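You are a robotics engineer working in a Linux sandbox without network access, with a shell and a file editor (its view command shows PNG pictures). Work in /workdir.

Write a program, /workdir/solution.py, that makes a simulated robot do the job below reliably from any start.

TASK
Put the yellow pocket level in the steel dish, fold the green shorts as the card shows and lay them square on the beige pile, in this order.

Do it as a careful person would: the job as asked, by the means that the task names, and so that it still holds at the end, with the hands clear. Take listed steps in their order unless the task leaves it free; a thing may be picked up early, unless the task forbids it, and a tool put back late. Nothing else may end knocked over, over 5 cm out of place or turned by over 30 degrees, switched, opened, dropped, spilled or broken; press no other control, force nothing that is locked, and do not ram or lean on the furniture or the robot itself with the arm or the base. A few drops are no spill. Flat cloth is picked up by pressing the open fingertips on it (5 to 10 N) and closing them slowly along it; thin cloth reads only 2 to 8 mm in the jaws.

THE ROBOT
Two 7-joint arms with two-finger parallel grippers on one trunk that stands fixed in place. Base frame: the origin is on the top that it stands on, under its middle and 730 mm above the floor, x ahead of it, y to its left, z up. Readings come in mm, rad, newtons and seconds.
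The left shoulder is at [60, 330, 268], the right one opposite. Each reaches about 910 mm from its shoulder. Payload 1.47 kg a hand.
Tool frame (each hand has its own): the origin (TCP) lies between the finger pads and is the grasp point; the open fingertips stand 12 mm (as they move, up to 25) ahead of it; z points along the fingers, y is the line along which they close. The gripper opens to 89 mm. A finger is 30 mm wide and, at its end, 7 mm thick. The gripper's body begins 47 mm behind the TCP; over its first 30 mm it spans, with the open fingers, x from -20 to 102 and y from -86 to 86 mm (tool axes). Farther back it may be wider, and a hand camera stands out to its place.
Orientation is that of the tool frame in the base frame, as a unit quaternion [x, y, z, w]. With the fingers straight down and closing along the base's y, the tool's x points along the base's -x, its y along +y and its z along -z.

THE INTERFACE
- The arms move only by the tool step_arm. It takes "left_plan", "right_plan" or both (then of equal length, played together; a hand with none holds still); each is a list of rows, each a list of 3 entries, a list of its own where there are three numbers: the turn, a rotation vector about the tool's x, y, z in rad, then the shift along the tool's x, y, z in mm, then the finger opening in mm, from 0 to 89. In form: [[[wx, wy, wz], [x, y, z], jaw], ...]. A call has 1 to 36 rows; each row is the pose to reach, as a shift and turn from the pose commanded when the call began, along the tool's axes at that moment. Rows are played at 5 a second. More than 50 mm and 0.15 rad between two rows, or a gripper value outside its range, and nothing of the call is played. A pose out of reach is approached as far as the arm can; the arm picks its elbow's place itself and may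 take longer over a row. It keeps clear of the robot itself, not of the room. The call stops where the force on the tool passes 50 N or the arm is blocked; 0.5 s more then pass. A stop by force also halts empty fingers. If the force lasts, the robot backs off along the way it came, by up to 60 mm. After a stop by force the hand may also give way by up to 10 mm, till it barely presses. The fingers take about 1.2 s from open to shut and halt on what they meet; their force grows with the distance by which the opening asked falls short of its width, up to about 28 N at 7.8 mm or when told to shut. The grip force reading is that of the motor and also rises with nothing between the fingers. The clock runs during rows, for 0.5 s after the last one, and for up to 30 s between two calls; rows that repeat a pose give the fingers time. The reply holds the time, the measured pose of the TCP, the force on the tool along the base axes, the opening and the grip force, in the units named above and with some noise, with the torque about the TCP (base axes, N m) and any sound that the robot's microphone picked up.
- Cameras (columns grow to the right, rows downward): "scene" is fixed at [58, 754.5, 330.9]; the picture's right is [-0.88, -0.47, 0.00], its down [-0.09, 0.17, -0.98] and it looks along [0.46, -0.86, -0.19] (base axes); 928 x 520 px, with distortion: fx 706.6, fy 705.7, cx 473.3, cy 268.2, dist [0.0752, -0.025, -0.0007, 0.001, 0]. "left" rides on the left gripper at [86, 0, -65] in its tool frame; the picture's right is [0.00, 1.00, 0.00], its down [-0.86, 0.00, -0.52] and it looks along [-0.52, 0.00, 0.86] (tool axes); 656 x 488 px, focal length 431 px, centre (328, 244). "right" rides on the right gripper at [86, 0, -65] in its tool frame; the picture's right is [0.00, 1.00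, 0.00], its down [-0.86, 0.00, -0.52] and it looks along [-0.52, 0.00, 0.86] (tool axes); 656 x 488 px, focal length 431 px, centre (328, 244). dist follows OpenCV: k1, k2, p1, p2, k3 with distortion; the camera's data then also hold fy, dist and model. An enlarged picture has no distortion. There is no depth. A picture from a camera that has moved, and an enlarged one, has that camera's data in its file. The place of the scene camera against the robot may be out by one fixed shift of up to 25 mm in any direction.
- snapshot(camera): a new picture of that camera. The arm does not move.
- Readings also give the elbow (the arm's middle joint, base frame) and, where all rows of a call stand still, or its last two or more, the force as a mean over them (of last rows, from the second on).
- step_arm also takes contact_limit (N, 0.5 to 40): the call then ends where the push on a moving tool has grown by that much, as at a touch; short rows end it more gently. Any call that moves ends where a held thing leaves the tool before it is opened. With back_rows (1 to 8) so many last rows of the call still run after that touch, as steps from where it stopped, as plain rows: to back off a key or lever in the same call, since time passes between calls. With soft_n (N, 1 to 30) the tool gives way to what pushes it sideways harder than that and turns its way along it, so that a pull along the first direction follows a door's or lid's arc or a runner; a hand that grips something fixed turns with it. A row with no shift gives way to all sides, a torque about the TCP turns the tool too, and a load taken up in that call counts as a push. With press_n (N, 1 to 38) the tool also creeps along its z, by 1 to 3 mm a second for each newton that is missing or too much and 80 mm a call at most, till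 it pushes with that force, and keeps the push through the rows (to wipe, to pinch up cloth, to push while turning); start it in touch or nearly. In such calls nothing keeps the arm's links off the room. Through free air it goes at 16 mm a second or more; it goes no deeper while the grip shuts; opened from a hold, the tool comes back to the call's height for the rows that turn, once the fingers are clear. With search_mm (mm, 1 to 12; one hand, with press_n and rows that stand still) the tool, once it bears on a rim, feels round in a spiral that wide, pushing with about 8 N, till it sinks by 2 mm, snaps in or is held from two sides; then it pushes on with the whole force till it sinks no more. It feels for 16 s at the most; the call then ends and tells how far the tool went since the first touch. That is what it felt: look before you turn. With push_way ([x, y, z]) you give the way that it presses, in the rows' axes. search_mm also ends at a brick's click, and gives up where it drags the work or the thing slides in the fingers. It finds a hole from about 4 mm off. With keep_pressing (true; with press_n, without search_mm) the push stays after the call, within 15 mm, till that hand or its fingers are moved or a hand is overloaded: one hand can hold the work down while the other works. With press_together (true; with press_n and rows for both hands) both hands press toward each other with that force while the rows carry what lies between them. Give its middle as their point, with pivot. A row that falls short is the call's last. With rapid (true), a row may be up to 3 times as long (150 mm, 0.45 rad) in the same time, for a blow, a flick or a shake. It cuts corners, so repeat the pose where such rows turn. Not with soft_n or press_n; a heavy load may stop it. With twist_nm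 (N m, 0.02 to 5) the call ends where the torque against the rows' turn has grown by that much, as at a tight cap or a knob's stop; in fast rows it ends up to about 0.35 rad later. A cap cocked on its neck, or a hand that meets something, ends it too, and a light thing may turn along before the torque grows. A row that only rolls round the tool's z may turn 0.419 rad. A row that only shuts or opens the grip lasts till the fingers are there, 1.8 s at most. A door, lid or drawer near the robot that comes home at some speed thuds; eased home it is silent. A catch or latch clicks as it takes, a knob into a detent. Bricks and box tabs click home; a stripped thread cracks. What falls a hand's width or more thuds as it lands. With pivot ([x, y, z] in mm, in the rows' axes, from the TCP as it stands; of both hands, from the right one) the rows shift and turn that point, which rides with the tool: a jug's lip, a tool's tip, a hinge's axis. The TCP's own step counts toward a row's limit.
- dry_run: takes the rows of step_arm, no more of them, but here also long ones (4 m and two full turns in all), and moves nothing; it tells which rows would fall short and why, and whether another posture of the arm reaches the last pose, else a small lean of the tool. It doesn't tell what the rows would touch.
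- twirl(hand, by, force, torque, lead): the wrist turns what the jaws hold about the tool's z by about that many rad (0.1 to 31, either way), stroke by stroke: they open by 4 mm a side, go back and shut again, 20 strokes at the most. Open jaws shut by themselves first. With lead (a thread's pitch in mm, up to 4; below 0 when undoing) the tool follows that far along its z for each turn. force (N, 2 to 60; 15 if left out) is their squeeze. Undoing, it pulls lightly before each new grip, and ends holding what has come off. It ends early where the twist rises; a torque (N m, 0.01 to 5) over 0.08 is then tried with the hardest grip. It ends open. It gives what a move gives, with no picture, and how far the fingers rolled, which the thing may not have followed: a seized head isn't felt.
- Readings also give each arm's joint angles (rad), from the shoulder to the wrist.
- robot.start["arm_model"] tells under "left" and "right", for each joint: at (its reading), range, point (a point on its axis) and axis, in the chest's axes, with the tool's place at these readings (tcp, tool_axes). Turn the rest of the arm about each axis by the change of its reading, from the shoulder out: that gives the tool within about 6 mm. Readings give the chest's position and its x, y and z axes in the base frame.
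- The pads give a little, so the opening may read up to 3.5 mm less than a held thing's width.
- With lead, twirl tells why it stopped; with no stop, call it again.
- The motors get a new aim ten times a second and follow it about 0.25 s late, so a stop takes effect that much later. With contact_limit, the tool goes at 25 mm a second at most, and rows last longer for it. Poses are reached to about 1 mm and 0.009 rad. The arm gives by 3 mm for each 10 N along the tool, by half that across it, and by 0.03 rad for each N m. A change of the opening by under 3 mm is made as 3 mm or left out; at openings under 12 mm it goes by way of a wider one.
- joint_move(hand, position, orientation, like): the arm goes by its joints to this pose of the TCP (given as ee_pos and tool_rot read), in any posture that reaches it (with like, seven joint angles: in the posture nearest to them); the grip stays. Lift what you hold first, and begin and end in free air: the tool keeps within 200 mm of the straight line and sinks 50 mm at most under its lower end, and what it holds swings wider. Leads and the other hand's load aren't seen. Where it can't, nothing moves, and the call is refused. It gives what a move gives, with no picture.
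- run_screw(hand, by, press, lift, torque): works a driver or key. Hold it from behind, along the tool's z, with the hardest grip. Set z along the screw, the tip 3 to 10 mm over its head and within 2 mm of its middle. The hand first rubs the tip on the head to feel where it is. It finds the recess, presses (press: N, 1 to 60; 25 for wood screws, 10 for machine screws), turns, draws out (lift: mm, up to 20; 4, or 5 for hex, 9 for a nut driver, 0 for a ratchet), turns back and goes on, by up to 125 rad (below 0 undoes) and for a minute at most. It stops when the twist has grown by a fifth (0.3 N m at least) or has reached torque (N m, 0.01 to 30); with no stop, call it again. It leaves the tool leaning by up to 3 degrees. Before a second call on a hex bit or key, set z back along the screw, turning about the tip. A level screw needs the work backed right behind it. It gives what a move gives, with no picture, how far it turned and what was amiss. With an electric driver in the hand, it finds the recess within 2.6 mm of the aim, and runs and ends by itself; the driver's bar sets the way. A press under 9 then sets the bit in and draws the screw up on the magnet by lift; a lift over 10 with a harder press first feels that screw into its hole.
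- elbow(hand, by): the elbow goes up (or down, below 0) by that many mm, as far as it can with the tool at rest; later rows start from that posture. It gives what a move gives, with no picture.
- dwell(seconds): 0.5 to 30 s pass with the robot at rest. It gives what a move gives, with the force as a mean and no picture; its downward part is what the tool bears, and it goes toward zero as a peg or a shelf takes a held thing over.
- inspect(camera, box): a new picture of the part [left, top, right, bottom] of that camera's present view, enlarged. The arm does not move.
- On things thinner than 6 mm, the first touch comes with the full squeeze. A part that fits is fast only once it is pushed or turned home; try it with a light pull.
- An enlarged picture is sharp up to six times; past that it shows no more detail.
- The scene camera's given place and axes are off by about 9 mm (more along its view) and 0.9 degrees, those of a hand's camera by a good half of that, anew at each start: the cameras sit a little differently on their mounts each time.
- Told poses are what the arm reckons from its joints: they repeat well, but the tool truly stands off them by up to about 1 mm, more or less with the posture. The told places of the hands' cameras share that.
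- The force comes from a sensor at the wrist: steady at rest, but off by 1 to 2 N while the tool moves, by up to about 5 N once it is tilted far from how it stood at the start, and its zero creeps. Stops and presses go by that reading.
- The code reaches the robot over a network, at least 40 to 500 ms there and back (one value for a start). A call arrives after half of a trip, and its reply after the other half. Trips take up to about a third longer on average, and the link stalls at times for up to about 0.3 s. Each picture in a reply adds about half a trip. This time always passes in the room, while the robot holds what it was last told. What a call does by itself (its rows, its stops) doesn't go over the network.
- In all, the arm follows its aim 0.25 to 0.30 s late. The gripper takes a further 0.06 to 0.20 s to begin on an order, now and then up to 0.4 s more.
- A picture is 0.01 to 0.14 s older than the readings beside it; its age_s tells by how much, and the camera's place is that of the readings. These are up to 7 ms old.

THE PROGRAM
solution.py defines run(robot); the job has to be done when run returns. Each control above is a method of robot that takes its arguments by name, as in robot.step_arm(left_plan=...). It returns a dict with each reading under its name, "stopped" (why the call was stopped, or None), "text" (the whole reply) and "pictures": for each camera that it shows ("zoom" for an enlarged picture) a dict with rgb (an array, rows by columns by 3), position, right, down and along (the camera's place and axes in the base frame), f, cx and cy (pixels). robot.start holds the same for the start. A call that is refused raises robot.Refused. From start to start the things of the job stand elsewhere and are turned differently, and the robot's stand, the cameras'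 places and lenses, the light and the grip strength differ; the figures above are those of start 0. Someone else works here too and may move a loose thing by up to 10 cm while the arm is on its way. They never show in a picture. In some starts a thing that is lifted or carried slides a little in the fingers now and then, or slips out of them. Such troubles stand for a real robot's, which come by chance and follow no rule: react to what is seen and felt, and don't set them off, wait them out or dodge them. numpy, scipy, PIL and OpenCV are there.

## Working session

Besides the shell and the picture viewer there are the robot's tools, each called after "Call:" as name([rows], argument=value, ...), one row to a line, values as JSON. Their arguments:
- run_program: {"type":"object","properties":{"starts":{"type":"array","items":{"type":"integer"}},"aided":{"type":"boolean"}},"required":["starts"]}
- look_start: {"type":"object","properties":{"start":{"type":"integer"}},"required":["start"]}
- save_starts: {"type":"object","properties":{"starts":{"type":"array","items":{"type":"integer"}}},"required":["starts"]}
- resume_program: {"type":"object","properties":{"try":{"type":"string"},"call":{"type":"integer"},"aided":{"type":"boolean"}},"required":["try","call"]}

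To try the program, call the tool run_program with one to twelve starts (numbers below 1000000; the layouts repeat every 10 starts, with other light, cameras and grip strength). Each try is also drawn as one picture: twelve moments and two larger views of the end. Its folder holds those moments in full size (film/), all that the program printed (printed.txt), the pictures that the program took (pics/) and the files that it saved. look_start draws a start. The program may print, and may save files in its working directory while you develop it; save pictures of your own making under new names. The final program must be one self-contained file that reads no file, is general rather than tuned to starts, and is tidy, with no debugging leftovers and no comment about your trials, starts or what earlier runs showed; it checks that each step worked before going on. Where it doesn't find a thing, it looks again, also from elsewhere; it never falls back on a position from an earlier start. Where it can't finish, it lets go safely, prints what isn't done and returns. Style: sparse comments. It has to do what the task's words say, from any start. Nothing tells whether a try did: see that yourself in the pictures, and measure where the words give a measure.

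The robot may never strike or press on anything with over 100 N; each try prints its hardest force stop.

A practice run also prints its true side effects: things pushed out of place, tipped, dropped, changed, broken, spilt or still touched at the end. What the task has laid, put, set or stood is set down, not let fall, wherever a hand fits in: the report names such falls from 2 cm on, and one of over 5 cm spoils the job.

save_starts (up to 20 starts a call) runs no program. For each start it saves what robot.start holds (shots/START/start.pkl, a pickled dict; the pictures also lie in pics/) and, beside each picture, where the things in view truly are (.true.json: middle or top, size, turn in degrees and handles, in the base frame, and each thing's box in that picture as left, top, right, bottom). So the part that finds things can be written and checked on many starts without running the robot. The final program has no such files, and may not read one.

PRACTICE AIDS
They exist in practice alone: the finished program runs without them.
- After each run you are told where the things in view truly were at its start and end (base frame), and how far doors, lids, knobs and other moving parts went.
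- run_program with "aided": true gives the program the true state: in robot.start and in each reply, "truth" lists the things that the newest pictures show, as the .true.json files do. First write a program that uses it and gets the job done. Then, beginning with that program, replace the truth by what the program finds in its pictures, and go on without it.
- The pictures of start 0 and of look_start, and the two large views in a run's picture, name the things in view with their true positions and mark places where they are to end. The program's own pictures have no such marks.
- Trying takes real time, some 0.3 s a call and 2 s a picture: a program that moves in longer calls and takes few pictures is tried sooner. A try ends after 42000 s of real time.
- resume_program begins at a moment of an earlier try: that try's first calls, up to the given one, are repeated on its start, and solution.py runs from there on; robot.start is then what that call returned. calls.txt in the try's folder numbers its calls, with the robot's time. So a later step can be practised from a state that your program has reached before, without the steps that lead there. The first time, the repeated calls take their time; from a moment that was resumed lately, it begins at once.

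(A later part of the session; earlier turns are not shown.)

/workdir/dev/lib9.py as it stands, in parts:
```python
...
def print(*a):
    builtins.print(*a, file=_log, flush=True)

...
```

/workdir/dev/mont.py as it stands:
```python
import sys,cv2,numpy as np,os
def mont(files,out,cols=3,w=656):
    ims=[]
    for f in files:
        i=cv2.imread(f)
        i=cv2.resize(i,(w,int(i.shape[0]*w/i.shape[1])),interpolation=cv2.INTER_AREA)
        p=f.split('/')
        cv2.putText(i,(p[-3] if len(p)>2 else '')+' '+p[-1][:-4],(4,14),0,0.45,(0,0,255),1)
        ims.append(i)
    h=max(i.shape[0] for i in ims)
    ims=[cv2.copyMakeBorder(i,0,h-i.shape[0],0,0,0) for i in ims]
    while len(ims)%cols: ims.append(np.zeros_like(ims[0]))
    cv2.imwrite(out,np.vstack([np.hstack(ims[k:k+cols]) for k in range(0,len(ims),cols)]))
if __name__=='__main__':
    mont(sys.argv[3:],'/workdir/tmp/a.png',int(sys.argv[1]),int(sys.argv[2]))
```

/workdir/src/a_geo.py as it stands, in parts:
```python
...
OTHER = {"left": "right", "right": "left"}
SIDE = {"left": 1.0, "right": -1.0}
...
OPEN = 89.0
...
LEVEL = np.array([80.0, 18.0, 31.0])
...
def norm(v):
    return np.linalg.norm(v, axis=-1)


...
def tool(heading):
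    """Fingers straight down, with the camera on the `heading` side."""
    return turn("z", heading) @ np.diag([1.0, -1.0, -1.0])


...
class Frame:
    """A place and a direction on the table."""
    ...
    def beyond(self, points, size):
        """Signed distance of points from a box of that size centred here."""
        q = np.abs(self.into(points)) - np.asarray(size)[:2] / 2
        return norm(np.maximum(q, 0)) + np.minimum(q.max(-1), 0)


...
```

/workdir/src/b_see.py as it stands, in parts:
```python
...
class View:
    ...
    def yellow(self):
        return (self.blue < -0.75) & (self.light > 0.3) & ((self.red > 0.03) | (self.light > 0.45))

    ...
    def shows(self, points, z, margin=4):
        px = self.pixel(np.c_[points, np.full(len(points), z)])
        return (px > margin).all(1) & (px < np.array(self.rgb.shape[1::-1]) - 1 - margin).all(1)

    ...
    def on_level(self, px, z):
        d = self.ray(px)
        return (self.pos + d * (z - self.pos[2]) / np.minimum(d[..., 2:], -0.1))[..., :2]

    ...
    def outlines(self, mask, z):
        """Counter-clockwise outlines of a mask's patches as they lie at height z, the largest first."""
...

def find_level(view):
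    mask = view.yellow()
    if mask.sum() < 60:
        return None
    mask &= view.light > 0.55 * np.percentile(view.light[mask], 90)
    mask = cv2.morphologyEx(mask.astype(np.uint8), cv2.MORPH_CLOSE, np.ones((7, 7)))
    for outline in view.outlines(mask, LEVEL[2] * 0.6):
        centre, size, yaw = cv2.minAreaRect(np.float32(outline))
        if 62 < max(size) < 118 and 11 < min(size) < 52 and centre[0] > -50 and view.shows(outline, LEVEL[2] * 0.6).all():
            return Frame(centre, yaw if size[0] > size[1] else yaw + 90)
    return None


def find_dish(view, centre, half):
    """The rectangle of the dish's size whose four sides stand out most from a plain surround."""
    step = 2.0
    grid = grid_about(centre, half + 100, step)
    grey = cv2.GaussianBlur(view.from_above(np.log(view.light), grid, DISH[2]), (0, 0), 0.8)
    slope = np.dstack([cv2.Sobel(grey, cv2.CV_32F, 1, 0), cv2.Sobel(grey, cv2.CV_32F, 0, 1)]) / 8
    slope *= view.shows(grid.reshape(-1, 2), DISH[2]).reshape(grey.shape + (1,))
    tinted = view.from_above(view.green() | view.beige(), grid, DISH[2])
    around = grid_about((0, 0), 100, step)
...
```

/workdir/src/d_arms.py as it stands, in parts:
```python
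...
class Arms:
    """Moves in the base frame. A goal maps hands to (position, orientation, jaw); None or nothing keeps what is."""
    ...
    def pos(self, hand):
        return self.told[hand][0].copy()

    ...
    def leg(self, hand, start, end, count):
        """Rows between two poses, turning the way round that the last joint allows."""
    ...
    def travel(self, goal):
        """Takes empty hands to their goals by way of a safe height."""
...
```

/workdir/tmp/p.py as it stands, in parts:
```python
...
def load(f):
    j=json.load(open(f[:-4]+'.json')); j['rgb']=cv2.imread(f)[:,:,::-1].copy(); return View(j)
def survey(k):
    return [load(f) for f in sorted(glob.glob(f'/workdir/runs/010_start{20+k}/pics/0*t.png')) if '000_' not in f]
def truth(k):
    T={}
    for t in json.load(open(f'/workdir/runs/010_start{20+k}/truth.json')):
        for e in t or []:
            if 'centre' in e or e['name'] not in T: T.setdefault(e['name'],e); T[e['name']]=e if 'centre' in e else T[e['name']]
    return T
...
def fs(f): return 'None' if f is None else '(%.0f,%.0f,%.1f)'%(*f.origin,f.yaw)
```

```bash
cd /workdir; for s in 21 22 24 25 26 27; do echo "=== $s"; grep -E "!!|place|landing|drag|TROUBLE|END|survey" runs/020_start$s/log.txt | cut -c1-230; done; ls runs/020_start23 runs/020_start23/pics | head -60; cut -c1-200 runs/020_start28/calls.txt | head -30
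```

```text
=== 21
survey (548,516,5.0) (160,-174,10.0) (125,765,-5.2) (378,-76,138.5) [324.7 207.5]
   place [305. 285.] 0.0 cost 0.1
   place [590. -60.] 0.0 cost 0.0
   place [110. -15.] 0.0 cost 3.8
   place [590.  15.] 0.0 cost 2.7
   place [380. 180.] -8.0 cost 11.7
   landing [248.8 214.9] -5.5 grip [ 82.5 -22. ] cost 3.9
   drag [248.8 214.9] -5.5 grip [ 80.3 -22. ] bend 0.02 yaws [-5.5 -3.9 -2.8 -4.4 -5.4] for -5.1
   dragged t=251.6 real=683 | l [199, 738, 125] g0.0 F[-1.1, -0.8, -1.6]
=== 22
survey (616,402,-3.5) (278,-318,25.0) (233,678,-14.3) (345,-121,86.5) [346.5  83.7]
   !! stopped in row 1 (right hand): the force on the tool changed by as much as was asked; the commanded pose now lies on the row's line, as far along as the tool got
   place [290. 195.] -8.0 cost 0.2
   place [ 545. -120.] 8.0 cost 0.0
   place [110.  15.] -8.0 cost 1.1
   place [560. -45.] -8.0 cost 0.2
   place [365. 150.] -8.0 cost 10.0
   !! None left hand out of reach, approached as far as the arm can: row 6 (row 6: the arm would meet the robot's body; short by 21.0 mm and 0.0 rad)
   landing [215.2 243.6] -19.3 grip [ 92.2 -22. ] cost 2.7
   drag [215.2 243.6] -19.3 grip [ 93.8 -22. ] bend 0.00 yaws [-19.3 -17.3 -16.  -15.  -14.3] for -13.9
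   dragged t=223.0 real=625 | l [323, 635, 127] g0.0 F[-0.4, -0.4, 0.3]
=== 24
survey (559,514,3.0) (378,-218,165.0) (26,679,23.6) (245,-131,56.1) [303.4 204.4]
   place [305. 270.] 0.0 cost 0.1
   place [590. -30.] 0.0 cost 0.8
   place [110.   0.] 0.0 cost 3.7
   place [560. -90.] -8.0 cost 2.4
   place [380. 180.] -8.0 cost 10.2
   landing [203.2 144.4] 14.9 grip [118.9 -22. ] cost 4.1
   drag [203.2 144.4] 14.9 grip [120.7 -22. ] bend -0.05 yaws [14.9 15.8 16.4 21.2 24.1] for 23.7
   dragged t=221.0 real=643 | l [141, 711, 125] g0.0 F[0.1, -0.1, 0.3]
=== 25
survey (637,469,-1.0) (206,-118,25.0) (182,656,17.2) (425,-169,72.6) [352.4  73.7]
   !! stopped in row 1 (right hand): the force on the tool changed by as much as was asked; the commanded pose now lies on the row's line, as far along as the tool got
   place [305. 225.] 0.0 cost 0.1
   place [590. -75.] 0.0 cost 0.0
   place [110. -15.] 0.0 cost 3.9
   place [545. -60.] -8.0 cost 3.5
   place [365. 165.] -8.0 cost 11.4
   landing [158.4 220.7] 23.6 grip [150.8 -22. ] cost 2.9
   drag [158.4 220.7] 23.6 grip [147.6 -22. ] bend 0.00 yaws [23.6 21.2 19.5 18.3 17.4] for 17.4
   dragged t=205.5 real=619 | l [327, 682, 126] g0.0 F[-0.4, 0.1, -0.2]
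=== 26
survey (567,531,-2.0) (320,-276,160.0) (81,766,-8.1) (274,-67,35.9) [310.6  87.9]
   place [305. 285.] 0.0 cost 0.1
   place [545.   0.] 0.0 cost 0.0
   place [125.  15.] 0.0 cost 1.2
   place [590.  30.] 0.0 cost 0.1
   place [365. 165.] -8.0 cost 8.4
   landing [242.6 310.5] -19.6 grip [ 56.3 -22. ] cost 7.1
   drag [242.6 310.5] -19.6 grip [ 57.9 -22. ] bend -0.08 yaws [-19.6 -18.9 -18.4 -12.2  -8.2] for -8.1
   dragged t=197.7 real=603 | l [133, 738, 124] g0.0 F[0.7, 0.2, 0.3]
=== 27
survey (621,498,-3.5) (342,-244,115.0) (189,669,-3.9) (201,-189,15.8) [371.8  88.4]
   place [290. 195.] -8.0 cost 0.1
   place [575. -30.] 0.0 cost 0.0
   place [95. 15.] 8.0 cost 2.7
   place [590.  45.] 0.0 cost 1.9
   place [365. 165.] -8.0 cost 9.4
   landing [180.7 233. ] -2.0 grip [104.7 -22. ] cost 2.4
   drag [180.7 233. ] -2.0 grip [107.2 -22. ] bend 0.02 yaws [-2.  -1.6 -1.4 -2.9 -4. ] for -3.8
   dragged t=191.6 real=642 | l [294, 642, 125] g0.0 F[-0.1, 0.5, 0.1]
runs/020_start23:
calls.txt
film
film.png
log.txt
pics
printed.txt
solution.py

runs/020_start23/pics:
000_left.json
000_left.png
000_right.json
000_right.png
000_scene.json
000_scene.png
002_right.json
002_right.png
005_left.json
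005_left.png
007_left.json
007_left.png
009_right.json
009_right.png
012_right.json
012_right.png
014_right.json
014_right.png
016_right.json
016_right.png
019_right.json
019_right.png
021_right.json
021_right.png
024_right.json
024_right.png
026_right.json
026_right.png
028_right.json
028_right.png
031_right.json
031_right.png
033_right.json
033_right.png
036_right.json
036_right.png
038_right.json
038_right.png
1 3.2 s step_arm
2 3.4 s snapshot
3 5.8 s step_arm
4 5.9 s snapshot
5 8.8 s step_arm
6 9.0 s snapshot
7 11.4 s step_arm
8 11.6 s snapshot
9 13.5 s step_arm
10 13.7 s snapshot
11 15.9 s step_arm
12 16.1 s snapshot
13 17.9 s step_arm
14 18.8 s step_arm
15 20.4 s step_arm
16 22.5 s step_arm
17 24.6 s step_arm
18 24.8 s snapshot
19 26.8 s step_arm
20 27.0 s snapshot
21 29.2 s step_arm
22 29.4 s snapshot
23 31.5 s step_arm
24 32.5 s step_arm
25 34.2 s step_arm
26 36.1 s step_arm
27 38.5 s step_arm
28 38.7 s snapshot
29 40.7 s step_arm
30 40.9 s snapshot
```

```bash
cd /workdir; python3 dev/mont.py 2 656 runs/020_start23/pics/012_right.png runs/020_start23/pics/014_right.png runs/020_start28/pics/012_right.png runs/020_start23/pics/009_right.png; cat tmp/p.py
```

```text
log=print; V={}
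import sys,json,glob,time
exec(open('/workdir/src/a_geo.py').read()); exec(open('/workdir/src/b_see.py').read()); exec(open('/workdir/src/c_cloth.py').read())
np.set_printoptions(precision=1,suppress=True,linewidth=200)
def load(f):
    j=json.load(open(f[:-4]+'.json')); j['rgb']=cv2.imread(f)[:,:,::-1].copy(); return View(j)
def survey(k):
    return [load(f) for f in sorted(glob.glob(f'/workdir/runs/010_start{20+k}/pics/0*t.png')) if '000_' not in f]
def truth(k):
    T={}
    for t in json.load(open(f'/workdir/runs/010_start{20+k}/truth.json')):
        for e in t or []:
            if 'centre' in e or e['name'] not in T: T.setdefault(e['name'],e); T[e['name']]=e if 'centre' in e else T[e['name']]
    return T
def rect(view, centre, theta, half, mm, z=8.0):
    s = np.arange(half, -half, -mm)
    U, V = np.meshgrid(s, s, indexing="ij")
    P = np.array(centre[:2]) + U[..., None] * way(theta) + V[..., None] * way(theta + 90)
    px = view.pixel(np.dstack([P, np.full_like(U, z)])).astype(np.float32)
    return cv2.remap(view.rgb, px[..., 0], px[..., 1], cv2.INTER_LINEAR)[:,:,::-1].copy()
def fs(f): return 'None' if f is None else '(%.0f,%.0f,%.1f)'%(*f.origin,f.yaw)
```

View /workdir/tmp/a.png

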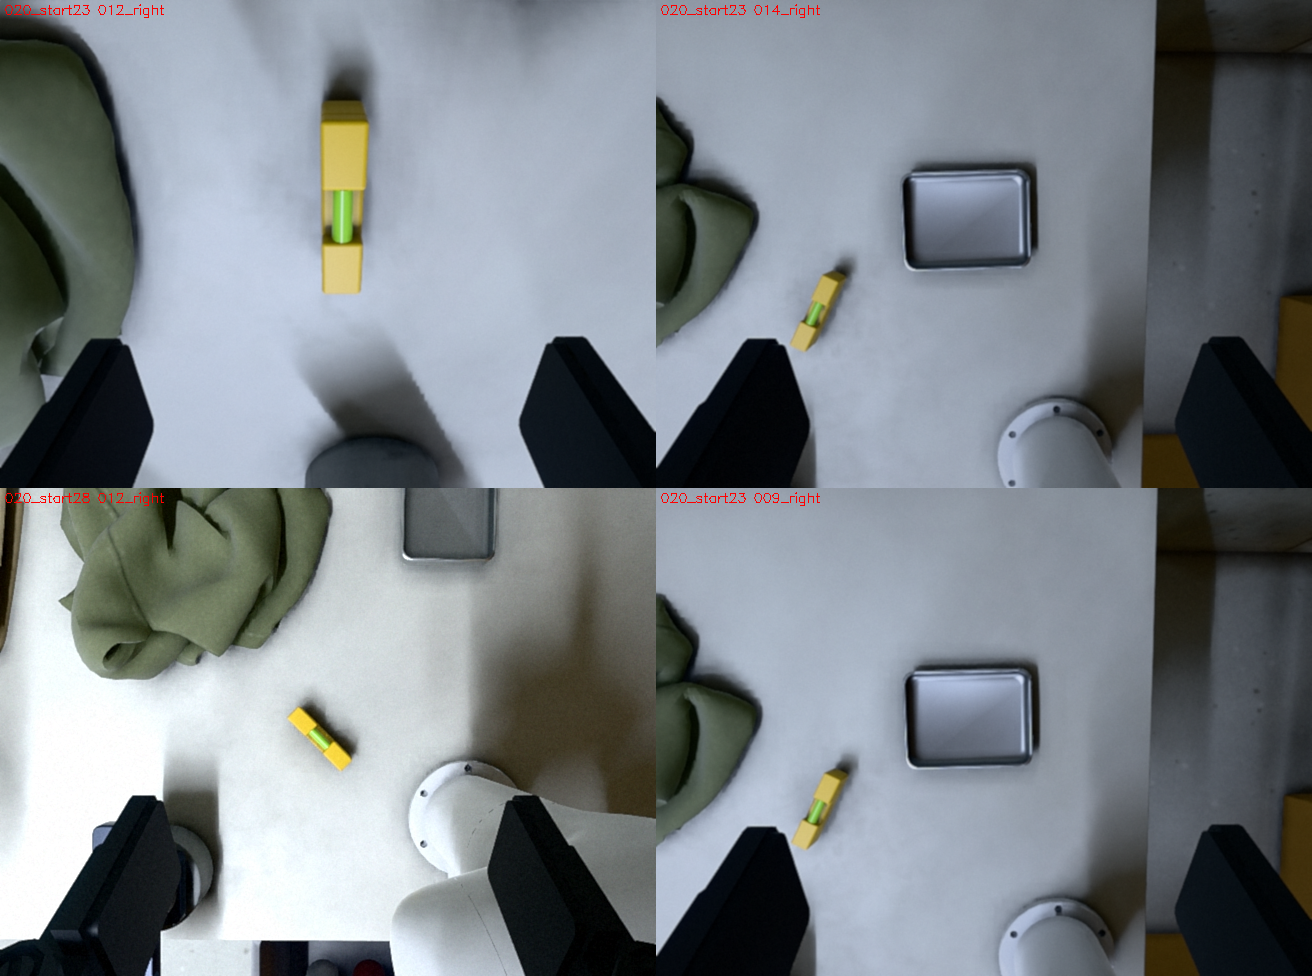

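```bash
cd /workdir; ls dev; grep -n "def put_level" -A75 runs/005_start9/solution.py | head -150; cat runs/005_start9/printed.txt | head -30
```

```text
base0.py
base1.py
base2.py
calib.py
col.py
devlib.py
e1.py
e10.py
e2.py
e3.py
e4.py
e5.py
e6.py
e7.py
e8.py
e9.py
last_e5_solution.py
lay.py
lib9.py
mk.sh
model.py
mont.py
ortho.py
tcal.py
v1.py
variants.py
vis0.py
```

```bash
cd /workdir; cat > tmp/t1.py <<'E'
exec(open('/workdir/tmp/p.py').read())
v=load('/workdir/runs/020_start23/pics/012_right.png')
m=v.yellow(); print(m.sum()); m2=m&(v.light>0.55*np.percentile(v.light[m],90))
m3=cv2.morphologyEx(m2.astype(np.uint8),cv2.MORPH_CLOSE,np.ones((7,7)))
for o in v.outlines(m3,18): print(cv2.minAreaRect(np.float32(o)))
for p in [(345,150),(345,215),(345,270),(327,215),(360,215),(345,110)]: print(p,v.red[p[1],p[0]],v.blue[p[1],p[0]],v.light[p[1],p[0]])
E
python3 tmp/t1.py; python3 - <<'E'
import pickle,glob
f=sorted(glob.glob('/workdir/shots/*/start.pkl'))[0]
s=pickle.load(open(f,'rb')); print(f); print(s['arm_model']['right'])
E
```

```text
3368
((236.91021728515625, -89.28124237060547), (18.79885482788086, 59.97925567626953), 63.565006256103516)
(345, 150) 0.15707153 -0.74742055 0.8485083
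(345, 215) -0.31226766 -1.0195484 0.7409523
(345, 270) 0.13856737 -0.49764046 0.9540772
(327, 215) 0.12499163 -0.42561087 0.8415692
(360, 215) 0.16058713 -0.84436125 0.6568004
(345, 110) 0.17249057 -1.0477078 0.34033275
/workdir/shots/0/start.pkl
{'at': [-1.52001, -0.2597, -0.02635, 1.94709, -0.00698, 1.45351, 1.59715], 'range': [[-3.05433, 3.05433], [-2.02458, 2.05949], [-3.05433, 3.05433], [-0.05236, 3.15905], [-3.05433, 3.05433], [-1.65806, 3.10669], [-3.05433, 3.05433]], 'point': [[60.0, -330.0, 0.0], [60.0, -330.0, 0.0], [56.2, -254.8, 283.2], [57.4, -305.6, 296.7], [65.9, -654.7, 333.8], [65.9, -654.7, 333.8], [67.9, -730.7, 236.8]], 'axis': [[0.0, 0.0, 1.0], [0.9987, 0.0508, 0.0], [-0.013, 0.2565, 0.9665], [0.9997, 0.0252, 0.0068], [0.0258, -0.9929, -0.1164], [0.9997, 0.026, -0.0002], [-0.0002, -0.0006, -1.0]], 'slides': [False, False, False, False, False, False, False], 'tcp': [67.9, -730.8, 87.0], 'tool_axes': [[-1.0, 0.0003, 0.0002], [0.0003, 1.0, -0.0006], [-0.0002, -0.0006, -1.0]]}
```

```bash
cd /workdir; grep -n "level" runs/005_start9/solution.py | head -40; cat runs/005_start9/printed.txt | head -30; ls runs/005_start9 runs/004_start9; head -40 runs/005_start9/calls.txt
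```

```text
72:        level = Rot.align_vectors([[0, 0, -1.0]], [R[:, 2]])[0].as_matrix() @ R
73:        spin = wrap(angle(level[:, 0]) - bearing)
102:    def on_level(self, px, z=0.0):
246:def level_aided(A, truth):
247:    lv, dish = thing(truth, "level"), thing(truth, "dish")
252:    A.look("right"); lv = thing(A.truth, "level"); p = np.array(lv["centre"][:2])
254:    A.to("right", jaw=8); A.show("level")
259:    A.to("right", jaw=35); A.to("right", at(d, 200), jaw=60); A.show("level placed")
271:    level_aided(A, robot.start["truth"])
runs/004_start9:
calls.txt
film
film.png
pics
printed.txt
solution.py

runs/005_start9:
calls.txt
film
film.png
log.txt
pics
printed.txt
solution.py
1 3.6 s joint_move
2 6.1 s joint_move
3 6.2 s snapshot
4 8.5 s step_arm
5 10.0 s step_arm
6 11.3 s step_arm
7 14.8 s joint_move
8 16.7 s step_arm
9 18.2 s step_arm
10 19.7 s step_arm
11 22.1 s joint_move
12 23.6 s step_arm
13 27.6 s step_arm
14 31.3 s step_arm
15 35.4 s step_arm
16 37.3 s joint_move
17 37.4 s snapshot
18 40.6 s joint_move
19 40.7 s snapshot
20 42.3 s step_arm
21 51.3 s step_arm
22 54.6 s step_arm
23 55.7 s step_arm
24 55.8 s snapshot
25 56.0 s snapshot
26 60.2 s step_arm
27 63.8 s step_arm
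28 66.1 s joint_move
29 69.0 s joint_move
30 69.1 s snapshot
31 71.8 s dwell
32 74.4 s dwell
```

```bash
cd /workdir; sed -n 60,92p runs/005_start9/solution.py; sed -n 246,262p runs/005_start9/solution.py; head -12 runs/005_start9/log.txt | cut -c1-250; python3 dev/mont.py 2 640 $(ls runs/020_start28/film/*.png | sed -n '3p;5p') $(ls runs/020_start29/film/*.png | sed -n '11,12p'); ls runs/020_start28/film
```

```text
        turns = Rot.from_rotvec(self.axes * (q - self.q0)[:, None]).as_matrix()
        for Rj, p in zip(turns, self.points):
            t = t + R @ (p - Rj @ p)
            R = R @ Rj
        return R @ self.tcp + t, R @ self.frame

    def bearing(self, p):
        return angle(np.asarray(p)[:2] - self.shoulder[:2])

    def posture(self, p, R):
        """An elbow-up posture for a pose, and by how many mm it misses."""
        bearing = self.bearing(p - 200 * R[:, 2])
        level = Rot.align_vectors([[0, 0, -1.0]], [R[:, 2]])[0].as_matrix() @ R
        spin = wrap(angle(level[:, 0]) - bearing)
        rest = np.array([-self.side * np.radians(bearing), 0.0, 0.0, 1.2, 0.0, 1.2, self.side * np.radians(spin)])
        lo, hi = self.range[:, 0] + 0.06, self.range[:, 1] - 0.06
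        rest = np.clip(rest, lo + 0.01, hi - 0.01)
        pull = np.array([0.5, 0.02, 1.0, 0.02, 0.1, 0.02, 0.05])

        def miss(q):
            tp, tR = self.forward(q)
            return np.r_[tp - p, 300 * Rot.from_matrix(tR.T @ R).as_rotvec(), pull * (q - rest)]

        fit = least_squares(miss, rest, bounds=(lo, hi), max_nfev=60)
        return fit.x, float(np.linalg.norm(fit.fun[:6]))


class View:
    def __init__(self, pic):
        self.rgb = np.asarray(pic["rgb"])
        self.pos = np.array(pic["position"], float)
        self.R = np.array([pic["right"], pic["down"], pic["along"]], float)
        self.f, self.c = float(pic["f"]), np.array([pic["cx"], pic["cy"]], float) - 0.5
def level_aided(A, truth):
    lv, dish = thing(truth, "level"), thing(truth, "dish")
    p = np.array(lv["centre"][:2]); d = np.array((dish.get("top") or dish["centre"])[:2])
    R = tool(near(A, "right", p, lv["yaw"]))
    if not A.jump("right", at(p, 200), R):
        R = tool(near(A, "right", p, lv["yaw"]) + 180); A.jump("right", at(p, 200), R)
    A.look("right"); lv = thing(A.truth, "level"); p = np.array(lv["centre"][:2])
    A.go({"right": [(at(p, 80), R, 45), (at(p, 31), R, 45)]}, hold=1)
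    A.to("right", jaw=8); A.show("level")
    A.to("right", at(p, 200))
    R = tool(near(A, "right", d, dish["yaw"] + 90))
    A.jump("right", at(d, 200), R)
    A.go({"right": [(at(d, 60),), (at(d, 36),)]}, hold=1)
    A.to("right", jaw=35); A.to("right", at(d, 200), jaw=60); A.show("level placed")

def quick_pinch(A, grips, jaw=60, sink=1.0, rows=6):
    ways = {h: [(at(xy, tip(jaw) + 20), R, jaw)] + [(at(xy, tip(jaw) - sink), R, jaw)] * 2 for h, (xy, R) in grips.items()}
layout 9
   !! right hand out of reach, approached as far as the arm can: row 4 (row 4: joint 2, 4 at its end (1 is at the shoulder); short by 13.0 mm and 0.0 rad)
level t=10.0 real=27 | l [299.9 399.9 400. ] gap 88.8 F [ 0.2  0.3 -0.4] | r [  60.3 -169.8   68.8] gap 7.9 F [ 0.2 -0.2  0.1]
level placed t=19.7 real=57 | l [299.9 399.9 400. ] gap 88.8 F [ 0.3  0.4 -0.4] | r [ 313.  -264.5  200.3] gap 60.0 F [ 0.3  0.  -0.4]
   q [-0.253, -0.721, -0.017, 2.152, -0.01, 1.714, -0.267] [0.806, 0.466, 0.037, 1.646, -0.017, 1.031, -0.628]
low t=23.6 real=85 | l [299.9 399.9 400. ] gap 88.8 F [ 0.2  0.4 -0.4] | r [454.5 105.4  28.5] gap 60.5 F [-0.1  0.1  1.4]
pinched t=27.6 real=201 | l [299.9 399.9 400. ] gap 88.8 F [ 0.2  0.4 -0.6] | r [454.8 108.   31.6] gap 5.5 F [-0.2  1.7  6.9]
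up t=31.3 real=297 | l [299.9 399.9 400. ] gap 88.8 F [ 0.2  0.4 -0.4] | r [341.   99.  635.9] gap 2.9 F [ 0.1 -0.1 -2.3]
   q [-0.253, -0.721, -0.017, 2.152, -0.01, 1.714, -0.267] [0.768, -0.009, 0.199, 1.07, 0.051, 1.48, -0.07]
laid t=35.4 real=391 | l [299.9 399.9 400. ] gap 88.8 F [ 0.4  0.5 -0.6] | r [ 352.2 -139.8   68.9] gap 2.9 F [0.4 0.6 0.1]
   T  c [342.0, 74.0, 24.0] own [[317.0, 140.0, 1.0], [264.0, 166.0, 22.0], [360.0, -143.0, 36.0], [421.0, 61.0, 12.0]] neck [357.0, -13.0, 3.0] top 74.0 open 0.31
   q [0.634, 0.024, 0.045, 2.25, 0.002, 0.871, 1.915] [0.648, -0.098, -0.072, 2.681, -0.014, 0.548, -0.456]
00_0s.png
01_6s.png
02_18s.png
03_25s.png
04_32s.png
05_45s.png
06_51s.png
07_64s.png
08_71s.png
09_78s.png
10_91s.png
11_94s.png
```

```bash
cd /workdir; cat > dev/reach.py <<'E'

import json
log=print
def ghost_floor(a,h): return -99
def rows(A,hand,poses):
    p0,R0=A.told[hand]
    return [[Rot.from_matrix(R0.T@R).as_rotvec().tolist(),(R0.T@(p-p0)).tolist(),48.0] for p,R in poses]
def run(robot):
    A=Arms(robot); f=open('log.txt','w')
    k=0 if abs(robot.start['left_ee_pos'][0]-496.4)<1 and abs(robot.start['right_ee_pos'][1]+730.8)<1 else 1
    hand=('left','right')[k]; other=OTHER[hand]
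    A.travel({other:(np.array([480.,SIDE[other]*600,380]),tool(0),OPEN),hand:(np.array([300.,SIDE[hand]*60-60,300]),tool(0),OPEN)})
    first=True
    for x in (0,50,100,150,200):
        for y in (-260,-220,-180,-140,-100,-60):
            if norm(np.array([x,y]))<100 or norm(np.array([x-60,y+330]))<105: continue
            for h in range(-180,180,30):
                ch=A.chain[hand]; R=tool(h); start=(A.pos(hand),A.wanted[hand],48)
                ps=[(p,R_) for p,R_,_ in A.leg(hand,start,(np.array([x,y,200.]),R,48),6)[1:]+A.leg(hand,(np.array([x,y,200.]),R,48),(np.array([x,y,29.]),R,48),3)[1:]]
                r=robot.dry_run(**{hand+'_plan':rows(A,hand,ps)})
                if first: print({k:(v if k!='pictures' else 0) for k,v in r.items()},file=f); first=False
                print(hand,x,y,h,'lean %.0f'%np.degrees(np.arccos(-ps[-1][1][2,2])),'|',r['text'].replace('\n',' / ')[:700],file=f,flush=True)
    r=robot.dry_run(left_plan=rows(A,'left',[(np.array([300.,0,100]),tool(0))]),right_plan=rows(A,'right',[(np.array([300.,-60,100]),tool(0))]))
    print(r['text'],file=f)
E
cat src/a_geo.py src/b_see.py src/c_cloth.py src/d_arms.py dev/reach.py > solution.py; python3 -c "import ast;ast.parse(open('solution.py').read())"
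```

```text
(no output)
```

Call:
run_program(starts=[0,29], aided=true)

```text
start 0: the program ran to its end; ended at 54 s after 302 calls; force stops 0; side effects: none; picture: runs/021_start0/film.png
truly, at the start (base frame, mm): yellow pocket level middle [279.0, -401.0, 16.0], turned 145.0 degrees; steel dish top [407.0, -601.0, 4.0], turned -113.0 degrees; green work shorts middle [326.0, -117.0, 27.0], its own corners (two of the hem, then the upper outer ends) [[300.0, -87.0, 1.0], [252.0, -182.0, 1.0], [446.0, -187.0, 2.0], [377.0, -58.0, 1.0]], the middle of its top edge [436.0, -36.0, 1.0], 24% lying open; folding card middle [612.0, 145.0, 130.0], turned -95.0 degrees; folded beige shorts middle [345.0, 255.0, 24.0], turned -95.0 degrees; folded beige shorts middle [325.0, 249.0, 8.0], turned -97.0 degrees
truly, at the end (base frame, mm): yellow pocket level middle [279.0, -401.0, 16.0], turned 145.0 degrees; steel dish top [407.0, -601.0, 4.0], turned -113.0 degrees; green work shorts middle [326.0, -117.0, 27.0], its own corners (two of the hem, then the upper outer ends) [[300.0, -87.0, 1.0], [252.0, -182.0, 1.0], [446.0, -187.0, 2.0], [377.0, -58.0, 1.0]], the middle of its top edge [436.0, -36.0, 1.0], 24% lying open; steel dish middle [407.0, -601.0, 10.0], turned -113.0 degrees; folded beige shorts middle [345.0, 255.0, 24.0], turned -95.0 degrees; folded beige shorts middle [325.0, 249.0, 8.0], turned -97.0 degrees; folding card middle [612.0, 145.0, 130.0], turned -95.0 degrees
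solution.py:589: RuntimeWarning: invalid value encountered in arccos
  print(hand,x,y,h,'lean %.0f'%np.degrees(np.arccos(-ps[-1][1][2,2])),'|',r['text'].replace('\n',' / ')[:700],file=f,flush=True)

start 29: the program ran to its end; ended at 35 s after 302 calls; force stops 0; side effects: none; picture: runs/021_start29/film.png
truly, at the start (base frame, mm): yellow pocket level middle [61.0, -172.0, 16.0], turned 145.0 degrees; steel dish top [313.0, -265.0, 4.0], turned -80.0 degrees; green work shorts middle [316.0, 119.0, 27.0], its own corners (two of the hem, then the upper outer ends) [[280.0, 135.0, 1.0], [277.0, 29.0, 1.0], [454.0, 106.0, 2.0], [337.0, 194.0, 1.0]], the middle of its top edge [381.0, 239.0, 1.0], 24% lying open; steel dish middle [313.0, -265.0, 10.0], turned -80.0 degrees
truly, at the end (base frame, mm): yellow pocket level middle [61.0, -172.0, 16.0], turned 145.0 degrees; steel dish top [313.0, -265.0, 4.0], turned -80.0 degrees; green work shorts middle [316.0, 119.0, 27.0], its own corners (two of the hem, then the upper outer ends) [[280.0, 135.0, 1.0], [277.0, 29.0, 1.0], [454.0, 106.0, 2.0], [337.0, 194.0, 1.0]], the middle of its top edge [381.0, 239.0, 1.0], 24% lying open; steel dish middle [313.0, -265.0, 10.0], turned -80.0 degrees; folding card middle [616.0, 419.0, 130.0], turned -86.0 degrees; folded beige shorts middle [306.0, 510.0, 24.0], turned -81.0 degrees; folded beige shorts middle [291.0, 500.0, 8.0], turned -83.0 degrees
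solution.py:589: RuntimeWarning: invalid value encountered in arccos
  print(hand,x,y,h,'lean %.0f'%np.degrees(np.arccos(-ps[-1][1][2,2])),'|',r['text'].replace('\n',' / ')[:700],file=f,flush=True)
```

```bash
cd /workdir; head -3 runs/021_start0/log.txt | cut -c1-900; tail -3 runs/021_start0/log.txt | cut -c1-900; cut -d'|' -f2 runs/021_start0/log.txt runs/021_start29/log.txt | sed -E 's/[0-9.]+/N/g' | sort | uniq -c | sort -rn | head -14 | cut -c1-420
```

```text
{'stopped': None, 'text': 'left hand would fall short: row 4, 5, 6, 7, 8, 9 (row 4: the arm would meet the other arm; short by 52.0 mm and 0.419 rad; no clear posture reaches the last pose from here)', 'left hand would fall short': 'row 4, 5, 6, 7, 8, 9 (row 4: the arm would meet the other arm; short by 52.0 mm and 0.419 rad; no clear posture reaches the last pose from here)', 'truth': [{'name': 'yellow pocket level', 'centre': [279.0, -401.0, 16.0], 'size': [80.0, 18.0, 31.0], 'yaw': 145.0, 'tilt': 0, 'foot_top_z': [0.0, 31.0]}, {'name': 'steel dish', 'top': [407.0, -601.0, 4.0], 'size': [94.0, 124.0], 'yaw': -113.0}, {'name': 'green work shorts', 'centre': [326.0, -117.0, 27.0], 'corners': [[470.0, -197.0, 4.0], [436.0, -12.0, 2.0], [212.0, -33.0, 65.0], [275.0, -252.0, 11.0]], 'top_z': 97.0, 'own_corners': [[300.0, -87.0, 1.0], [252.0, -182.0, 1.0], [446.0, -187.0, 2.0], [377.0, -58.0
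left 0 -220 -180 lean 0 | left hand would fall short: row 4, 5, 6, 7, 8, 9 (row 4: the arm would meet the other arm; short by 52.0 mm and 0.419 rad; no clear posture reaches the last pose from here)
left 0 -220 -150 lean 0 | left hand would fall short: row 4, 5, 6, 7, 8, 9 (row 4: the arm would meet the other arm; short by 51.0 mm and 0.349 rad; no clear posture reaches the last pose from here)
left 200 -60 150 lean nan | left hand would fall short: row 8, 9 (row 8: the arm would meet the robot's body; short by 57.0 mm and 0.0 rad; another posture of the arm reaches the last pose)
left hand would fall short: row 1 (row 1: the arm would meet the other arm; short by 9.0 mm and 0.0 rad; another posture of the arm reaches the last pose)
right hand would fall short: row 1 (row 1: the arm would meet the other arm; short by 26.0 mm and 0.0 rad; no clear posture reaches the last pose from here; it does with the tool turned by [0.262, 0.0, 0.0] rad about the base axes)
    325  every row is in reach
     32  left hand would fall short: row N, N, N, N (row N: the arm would meet the other arm; short by N mm and N rad; another posture of the arm reaches the last pose)
     20  left hand would fall short: row N, N, N, N, N (row N: the arm would meet the other arm; short by N mm and N rad; no clear posture reaches the last pose from here; it does with the tool turned by [-N, -N, N] rad about the base axes)
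     18  right hand would fall short: row N, N, N, N (row N: the arm would meet the robot's body; short by N mm and N rad; another posture of the arm reaches the last pose)
     17  left hand would fall short: row N, N, N, N, N, N (row N: the arm would meet the other arm; short by N mm and N rad; no clear posture reaches the last pose from here)
     17  left hand would fall short: row N, N, N, N, N (row N: the arm would meet the other arm; short by N mm and N rad; another posture of the arm reaches the last pose)
     13  left hand would fall short: row N, N, N, N, N (row N: the arm would meet the other arm; short by N mm and N rad; no clear posture reaches the last pose from here; it does with the tool turned by [-N, N, N] rad about the base axes)
     12  right hand would fall short: row N (row N: the arm would meet the robot's body; short by N mm and N rad; another posture of the arm reaches the last pose)
      9  right hand would fall short: row N, N, N, N (row N: the arm would meet the robot's body; short by N mm and N rad; no clear posture reaches the last pose from here)
      9  left hand would fall short: row N (row N: the arm would meet the other arm; short by N mm and N rad; another posture of the arm reaches the last pose)
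      8  left hand would fall short: row N, N, N, N (row N: the arm would meet the robot's body; short by N mm and N rad; another posture of the arm reaches the last pose)
      7  right hand would fall short: row N, N, N, N, N (row N: the arm would meet the robot's body; short by N mm and N rad; another posture of the arm reaches the last pose)
      7  left hand would fall short: row N, N, N, N, N, N (row N: the arm would meet the other arm; short by N mm and N rad; no clear posture reaches the last pose from here; it does with the tool turned by [-N, N, N] rad about the base axes)
      7  left hand would fall short: row N, N, N, N, N, N (row N: the arm would meet the other arm; short by N mm and N rad; no clear posture reaches the last pose from here; it does with the tool turned by [-N, -N, N] rad about the base axes)
```

```bash
cd /workdir; cat > tmp/rm.py <<'E'
import re
for f in ('runs/021_start0/log.txt','runs/021_start29/log.txt'):
    D={}
    for l in open(f):
        m=re.match(r'(left|right) (-?\d+) (-?\d+) (-?\d+) lean (\w+) \| (.*)',l)
        if not m: continue
        t=m[6]
        if 'every row' in t: c='.'
        else:
            c='A' if 'other arm' in t else 'B' if "body" in t else 'J' if 'joint' in t else '?'
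            if 'another posture' in t: c=c.lower()
        D.setdefault((int(m[2]),int(m[3])),[]).append(c); D[(int(m[2]),int(m[3]),'l')]=m[5]; h=m[1]
    print(h,' headings -180..150')
    for x in (200,150,100,50,0):
        print('x=%3d'%x,*['%s%3s'%(''.join(D.get((x,y),' '*12)),D.get((x,y,'l'),'').replace('nan','0')) for y in (-60,-100,-140,-180,-220,-260)],sep=' |')
    print('      ',*['%-15d'%y for y in (-60,-100,-140,-180,-220,-260)],sep=' |')
E
python3 tmp/rm.py; python3 dev/mont.py 2 700 runs/021_start29/film/05*.png runs/021_start0/film/05*.png
```

```text
left  headings -180..150
x=200 |..........bb  0 |..........bb  0 |..a.......bb  0 |.aa.aa....ba  0 |aaaaaaaaaaAa  0 |AAAAAAAAAAAA  0
x=150 |..........bb  0 |..........bb  0 |a.aa..a...ba  0 |aaaaaaa.aaba  0 |AAAAAAAAAAAA  0 |AAAAAAAAAAAA  0
x=100 |........B.bB  0 |..........bb  0 |a.aaa.a...ba  0 |aaAAaaaa.aaa  0 |AAAAAAAAAAAA  0 |               
x= 50 |                |.B.....B..Bb  0 |...aa....bba  0 |AaAAAaAaaaaa  0 |AAAAAAAAAAAA  0 |               
x=  0 |                |BB...BBB.BbB  0 |.........bbb  0 |..aAAa...aaa  0 |AAAAAAAAABAa  0 |               
       |-60             |-100            |-140            |-180            |-220            |-260           
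right  headings -180..150
x=200 |............  0 |.b..........  0 |.b..........  0 |.b..........  0 |.b..........  6 |.B.......... 11
x=150 |............  0 |jbb.........  0 |.bb.........  0 |.bb.........  6 |bbB..b.....b 14 |BBBBBBB..BBB 20
x=100 |.bB........B  0 |.bb.........  0 |.bbj........  2 |.bbb........ 11 |BBBB.BBB...B 20 |               
x= 50 |                |.Jbb...B..B.  0 |.bbb........  3 |bbbBb....... 12 |BBBBBBBB...B 21 |               
x=  0 |                |BJbb.BBB.BbB  0 |bbbbj.......  1 |.bbbb....... 10 |BBbBBbBB.... 18 |               
       |-60             |-100            |-140            |-180            |-220            |-260           
```

View /workdir/tmp/a.png

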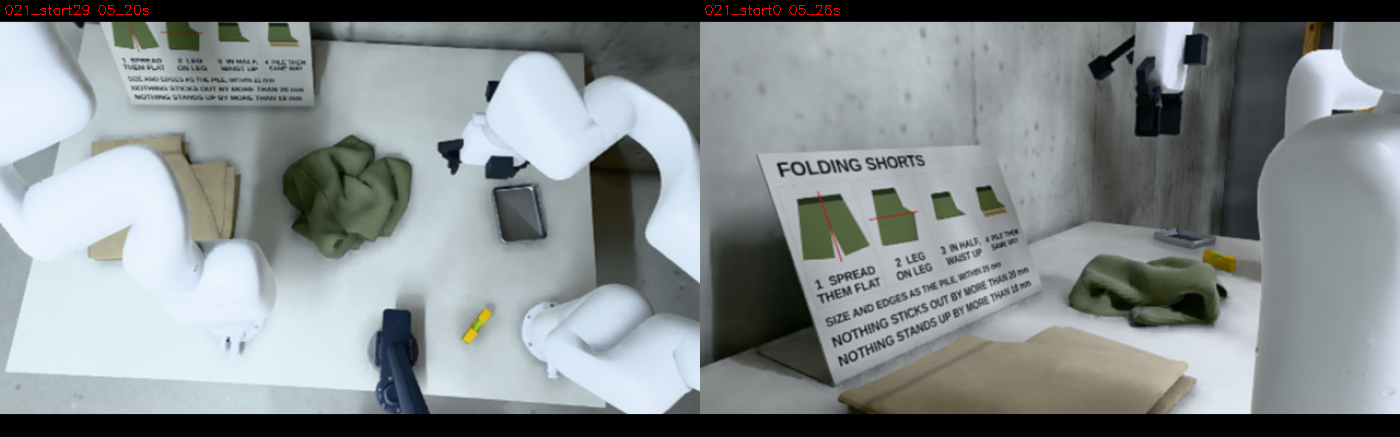

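```bash
cd /workdir; python3 - <<'E'
import re
def sub(f,a,b,n=1):
    s=open(f).read(); assert s.count(a)>=1,(f,a); s=s.replace(a,b) if n==0 else s.replace(a,b,n); open(f,'w').write(s)
B='src/b_see.py'
s=open(B).read()
i=s.index('def find_level'); j=s.index('def find_dish')
s=s[:i]+'''def find_level(view):
    strong = view.yellow()
    if strong.sum() < 60:
        return None
    lit = view.light > 0.55 * np.percentile(view.light[strong], 90)
    glossy = (view.red > 0.05) & (view.blue < -0.3)
    for mask in ((strong | glossy) & lit, strong & lit):
        labels = cv2.connectedComponents(cv2.morphologyEx(mask.astype(np.uint8), cv2.MORPH_CLOSE, np.ones((7, 7))))[1]
        seeded = np.flatnonzero(np.bincount(labels[strong & lit]) > 40)
        for outline in view.outlines(np.isin(labels, seeded[seeded > 0]), LEVEL[2] * 0.6):
            centre, size, yaw = cv2.minAreaRect(np.float32(outline))
            if 62 < max(size) < 118 and 11 < min(size) < 52 and centre[0] > -50 and view.shows(outline, LEVEL[2] * 0.6).all():
                return Frame(centre, yaw if size[0] > size[1] else yaw + 90)
    return None


'''+s[j:]
open(B,'w').write(s)
E
cat > tmp/t1.py <<'E'
exec(open('/workdir/tmp/p.py').read())
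import re
for k in range(20,30):
    fs_=sorted(glob.glob(f'/workdir/runs/020_start{k}/pics/0[0-2]*_right.png'))[1:8]
    print(k,[f[-13:-10]+fs(find_level(load(f))) for f in fs_])
for k in range(10):
    print(k,truth(k).get('yellow pocket level',{}).get('centre'),[fs(find_level(v)) for v in survey(k)])
E
python3 tmp/t1.py
```

```text
20 ['002(281,-406,144.6)', '009None', '012(280,-405,144.9)', '014(275,-401,144.7)', '025(410,-616,153.3)', '027None']
21 ['002(378,-76,138.4)', '010None', '023None']
22 ['002(347,-122,86.1)', '010None', '012(342,-126,86.3)', '015(346,-126,86.7)', '025(273,-322,24.8)']
23 ['002(236,-78,154.2)', '009(229,-77,153.9)', '012(225,-83,154.0)', '014(229,-78,154.3)', '016(224,-83,153.8)', '019(230,-78,153.9)', '021(225,-84,154.0)']
24 ['002(239,-126,55.4)', '010None', '012(235,-122,55.4)', '014(236,-130,55.9)', '025(384,-213,165.1)']
25 ['002(427,-170,72.6)', '009(425,-166,72.9)', '012(420,-156,72.4)', '022(207,-121,25.8)']
26 ['002(277,-71,35.2)', '010(272,-64,36.9)', '012(271,-71,36.3)', '022(325,-275,160.3)']
27 ['002(200,-192,9.4)', '009(197,-186,14.0)', '022(344,-246,114.7)']
28 ['002(162,-179,44.7)', '010None', '012(157,-174,45.2)', '014(152,-168,45.5)', '022None', '024(90,-136,48.3)', '026(84,-130,47.8)']
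29 ['002None', '009(54,-169,145.0)', '012(58,-172,144.8)']
0 [279.0, -401.0, 16.0] ['(281,-405,145.0)', 'None', '(142,480,21.9)', '(139,488,22.9)', 'None']
1 [373.0, -72.0, 16.0] ['(379,-75,138.4)', '(382,-76,137.6)', 'None', 'None', 'None']
2 [344.0, -123.0, 16.0] ['(345,-123,85.8)', '(340,-130,86.4)', 'None', 'None', 'None']
3 [227.0, -83.0, 16.0] ['(233,-78,154.4)', '(231,-89,153.8)', 'None', 'None', 'None']
4 [241.0, -124.0, 16.0] ['(240,-127,55.4)', '(244,-130,56.6)', 'None', 'None', 'None']
5 [417.0, -161.0, 16.0] ['(426,-171,71.6)', '(413,-160,72.0)', 'None', 'None', 'None']
6 [276.0, -66.0, 16.0] ['(277,-72,36.5)', '(276,-67,37.7)', 'None', 'None', 'None']
7 [198.0, -185.0, 16.0] ['(200,-189,5.9)', '(201,-183,11.2)', 'None', 'None', 'None']
8 [147.0, -170.0, 16.0] ['(165,-181,45.2)', 'None', 'None', 'None', 'None']
9 [61.0, -172.0, 16.0] ['None', '(59,-176,144.8)', 'None', 'None', 'None']
```

```bash
cd /workdir; ls runs/010_start20/pics/*t.png; python3 dev/mont.py 3 440 $(ls runs/010_start20/pics/0*t.png | grep -v 000_ | sed -n '3,4p') runs/020_start27/pics/002_right.png
```

```text
runs/010_start20/pics/000_left.png
runs/010_start20/pics/000_right.png
runs/010_start20/pics/003_right.png
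runs/010_start20/pics/005_left.png
runs/010_start20/pics/008_left.png
runs/010_start20/pics/010_left.png
runs/010_start20/pics/013_left.png
```

View /workdir/tmp/a.png

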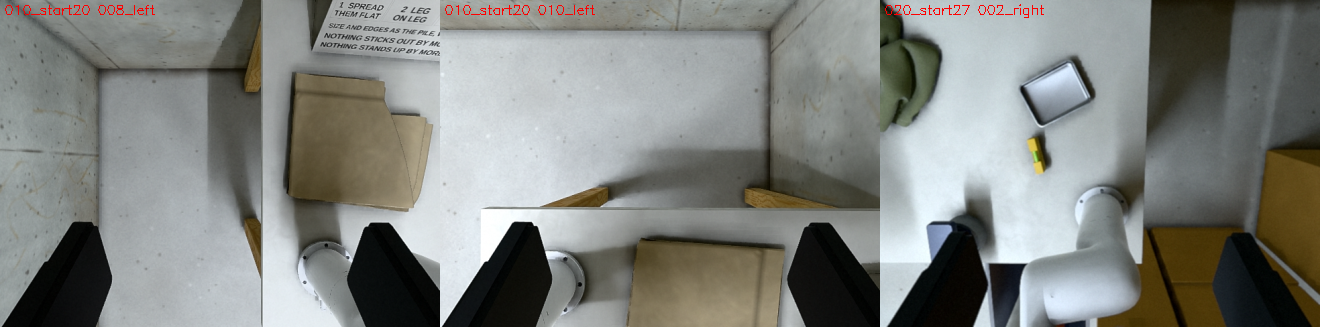

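```bash
cd /workdir; cat > tmp/t2.py <<'E'
exec(open('/workdir/tmp/p.py').read())
import re
def st(v):
    f=find_level(v)
    if not f: return ''
    px=np.argwhere(v.yellow())[:,::-1]; P=v.on_level(px,18); k=f.beyond(P,[100,50])<0
    r=v.red[px[k,1],px[k,0]]; b=v.blue[px[k,1],px[k,0]]
    return '[%.2f %.2f %.2f b%.2f]'%(np.percentile(r,3),np.median(r),np.percentile(r,90),np.median(b))
for k in range(20,30):
    print(k,*[st(load(f)) for f in sorted(glob.glob(f'/workdir/runs/020_start{k}/pics/0[0-2]*_right.png'))[1:6]])
for k in range(10): print(k,*[st(v) for v in survey(k)])
for d in sorted(glob.glob('/workdir/runs/019*')): print(d[-8:],*[st(load(f)) for f in sorted(glob.glob(d+'/pics/00*t.png'))])
E
python3 tmp/t2.py
```

```text
20 [-0.28 0.18 0.20 b-1.65]  [-0.32 0.18 0.19 b-1.69] [-0.31 0.19 0.19 b-1.37] [-0.32 0.17 0.18 b-1.82]
21 [-0.29 0.18 0.18 b-1.32]  
22 [-0.22 0.17 0.18 b-1.26]  [-0.31 0.18 0.18 b-1.45] [-0.33 0.18 0.19 b-1.99] [-0.28 0.18 0.19 b-1.68]
23 [-0.25 0.16 0.19 b-0.85] [-0.28 0.17 0.19 b-0.89] [-0.32 0.16 0.18 b-0.99] [-0.28 0.17 0.19 b-0.89] [-0.32 0.16 0.19 b-1.01]
24 [-0.26 0.17 0.20 b-0.90]  [-0.30 0.18 0.18 b-1.43] [-0.34 0.18 0.19 b-1.87] [-0.32 0.18 0.19 b-1.65]
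25 [-0.25 0.18 0.19 b-1.46] [-0.23 0.18 0.19 b-1.60] [-0.33 0.18 0.19 b-1.91] [-0.27 0.17 0.18 b-1.32]
26 [-0.28 0.17 0.21 b-1.09] [-0.30 0.17 0.21 b-1.22] [-0.33 0.18 0.18 b-1.62] [-0.32 0.18 0.19 b-1.73]
27 [-0.25 0.17 0.20 b-0.89] [-0.27 0.17 0.19 b-0.90] [-0.31 0.17 0.18 b-1.46]
28 [-0.25 0.19 0.21 b-1.41]  [-0.26 0.17 0.18 b-1.15] [-0.33 0.18 0.18 b-1.42] 
29  [-0.24 0.17 0.20 b-0.95] [-0.29 0.17 0.18 b-1.06]
0 [-0.28 0.17 0.19 b-1.52]  [0.25 0.27 0.30 b-0.87] [0.24 0.27 0.30 b-0.86] 
1 [-0.28 0.18 0.18 b-1.37] [-0.29 0.17 0.18 b-1.52]   
2 [-0.23 0.17 0.18 b-1.24] [-0.28 0.17 0.19 b-1.57]   
3 [-0.26 0.16 0.19 b-0.89] [-0.26 0.17 0.18 b-1.26]   
4 [-0.27 0.17 0.20 b-0.96] [-0.28 0.18 0.19 b-1.51]   
5 [-0.22 0.17 0.18 b-1.40] [-0.27 0.17 0.18 b-1.54]   
6 [-0.28 0.17 0.20 b-1.16] [-0.25 0.17 0.19 b-1.41]   
7 [-0.25 0.17 0.20 b-0.94] [-0.25 0.17 0.19 b-1.37]   
8 [-0.26 0.19 0.21 b-1.45]    
9  [-0.27 0.18 0.19 b-1.59]   
start106   [-0.34 0.18 0.18 b-1.64]
start116   [-0.32 0.18 0.18 b-1.48]
_start16   [-0.33 0.18 0.18 b-1.51]
_start26   [-0.33 0.18 0.18 b-1.55]
_start36   [-0.33 0.18 0.18 b-1.54]
_start46   [-0.33 0.18 0.18 b-1.50]
_start56   [-0.32 0.17 0.18 b-1.52]
9_start6   [-0.33 0.18 0.18 b-1.61]
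_start66   [-0.34 0.18 0.18 b-1.43]
_start76   [-0.33 0.18 0.18 b-1.82]
_start86   [-0.33 0.18 0.18 b-1.41]
_start96   [-0.31 0.14 0.17 b-1.41]
```

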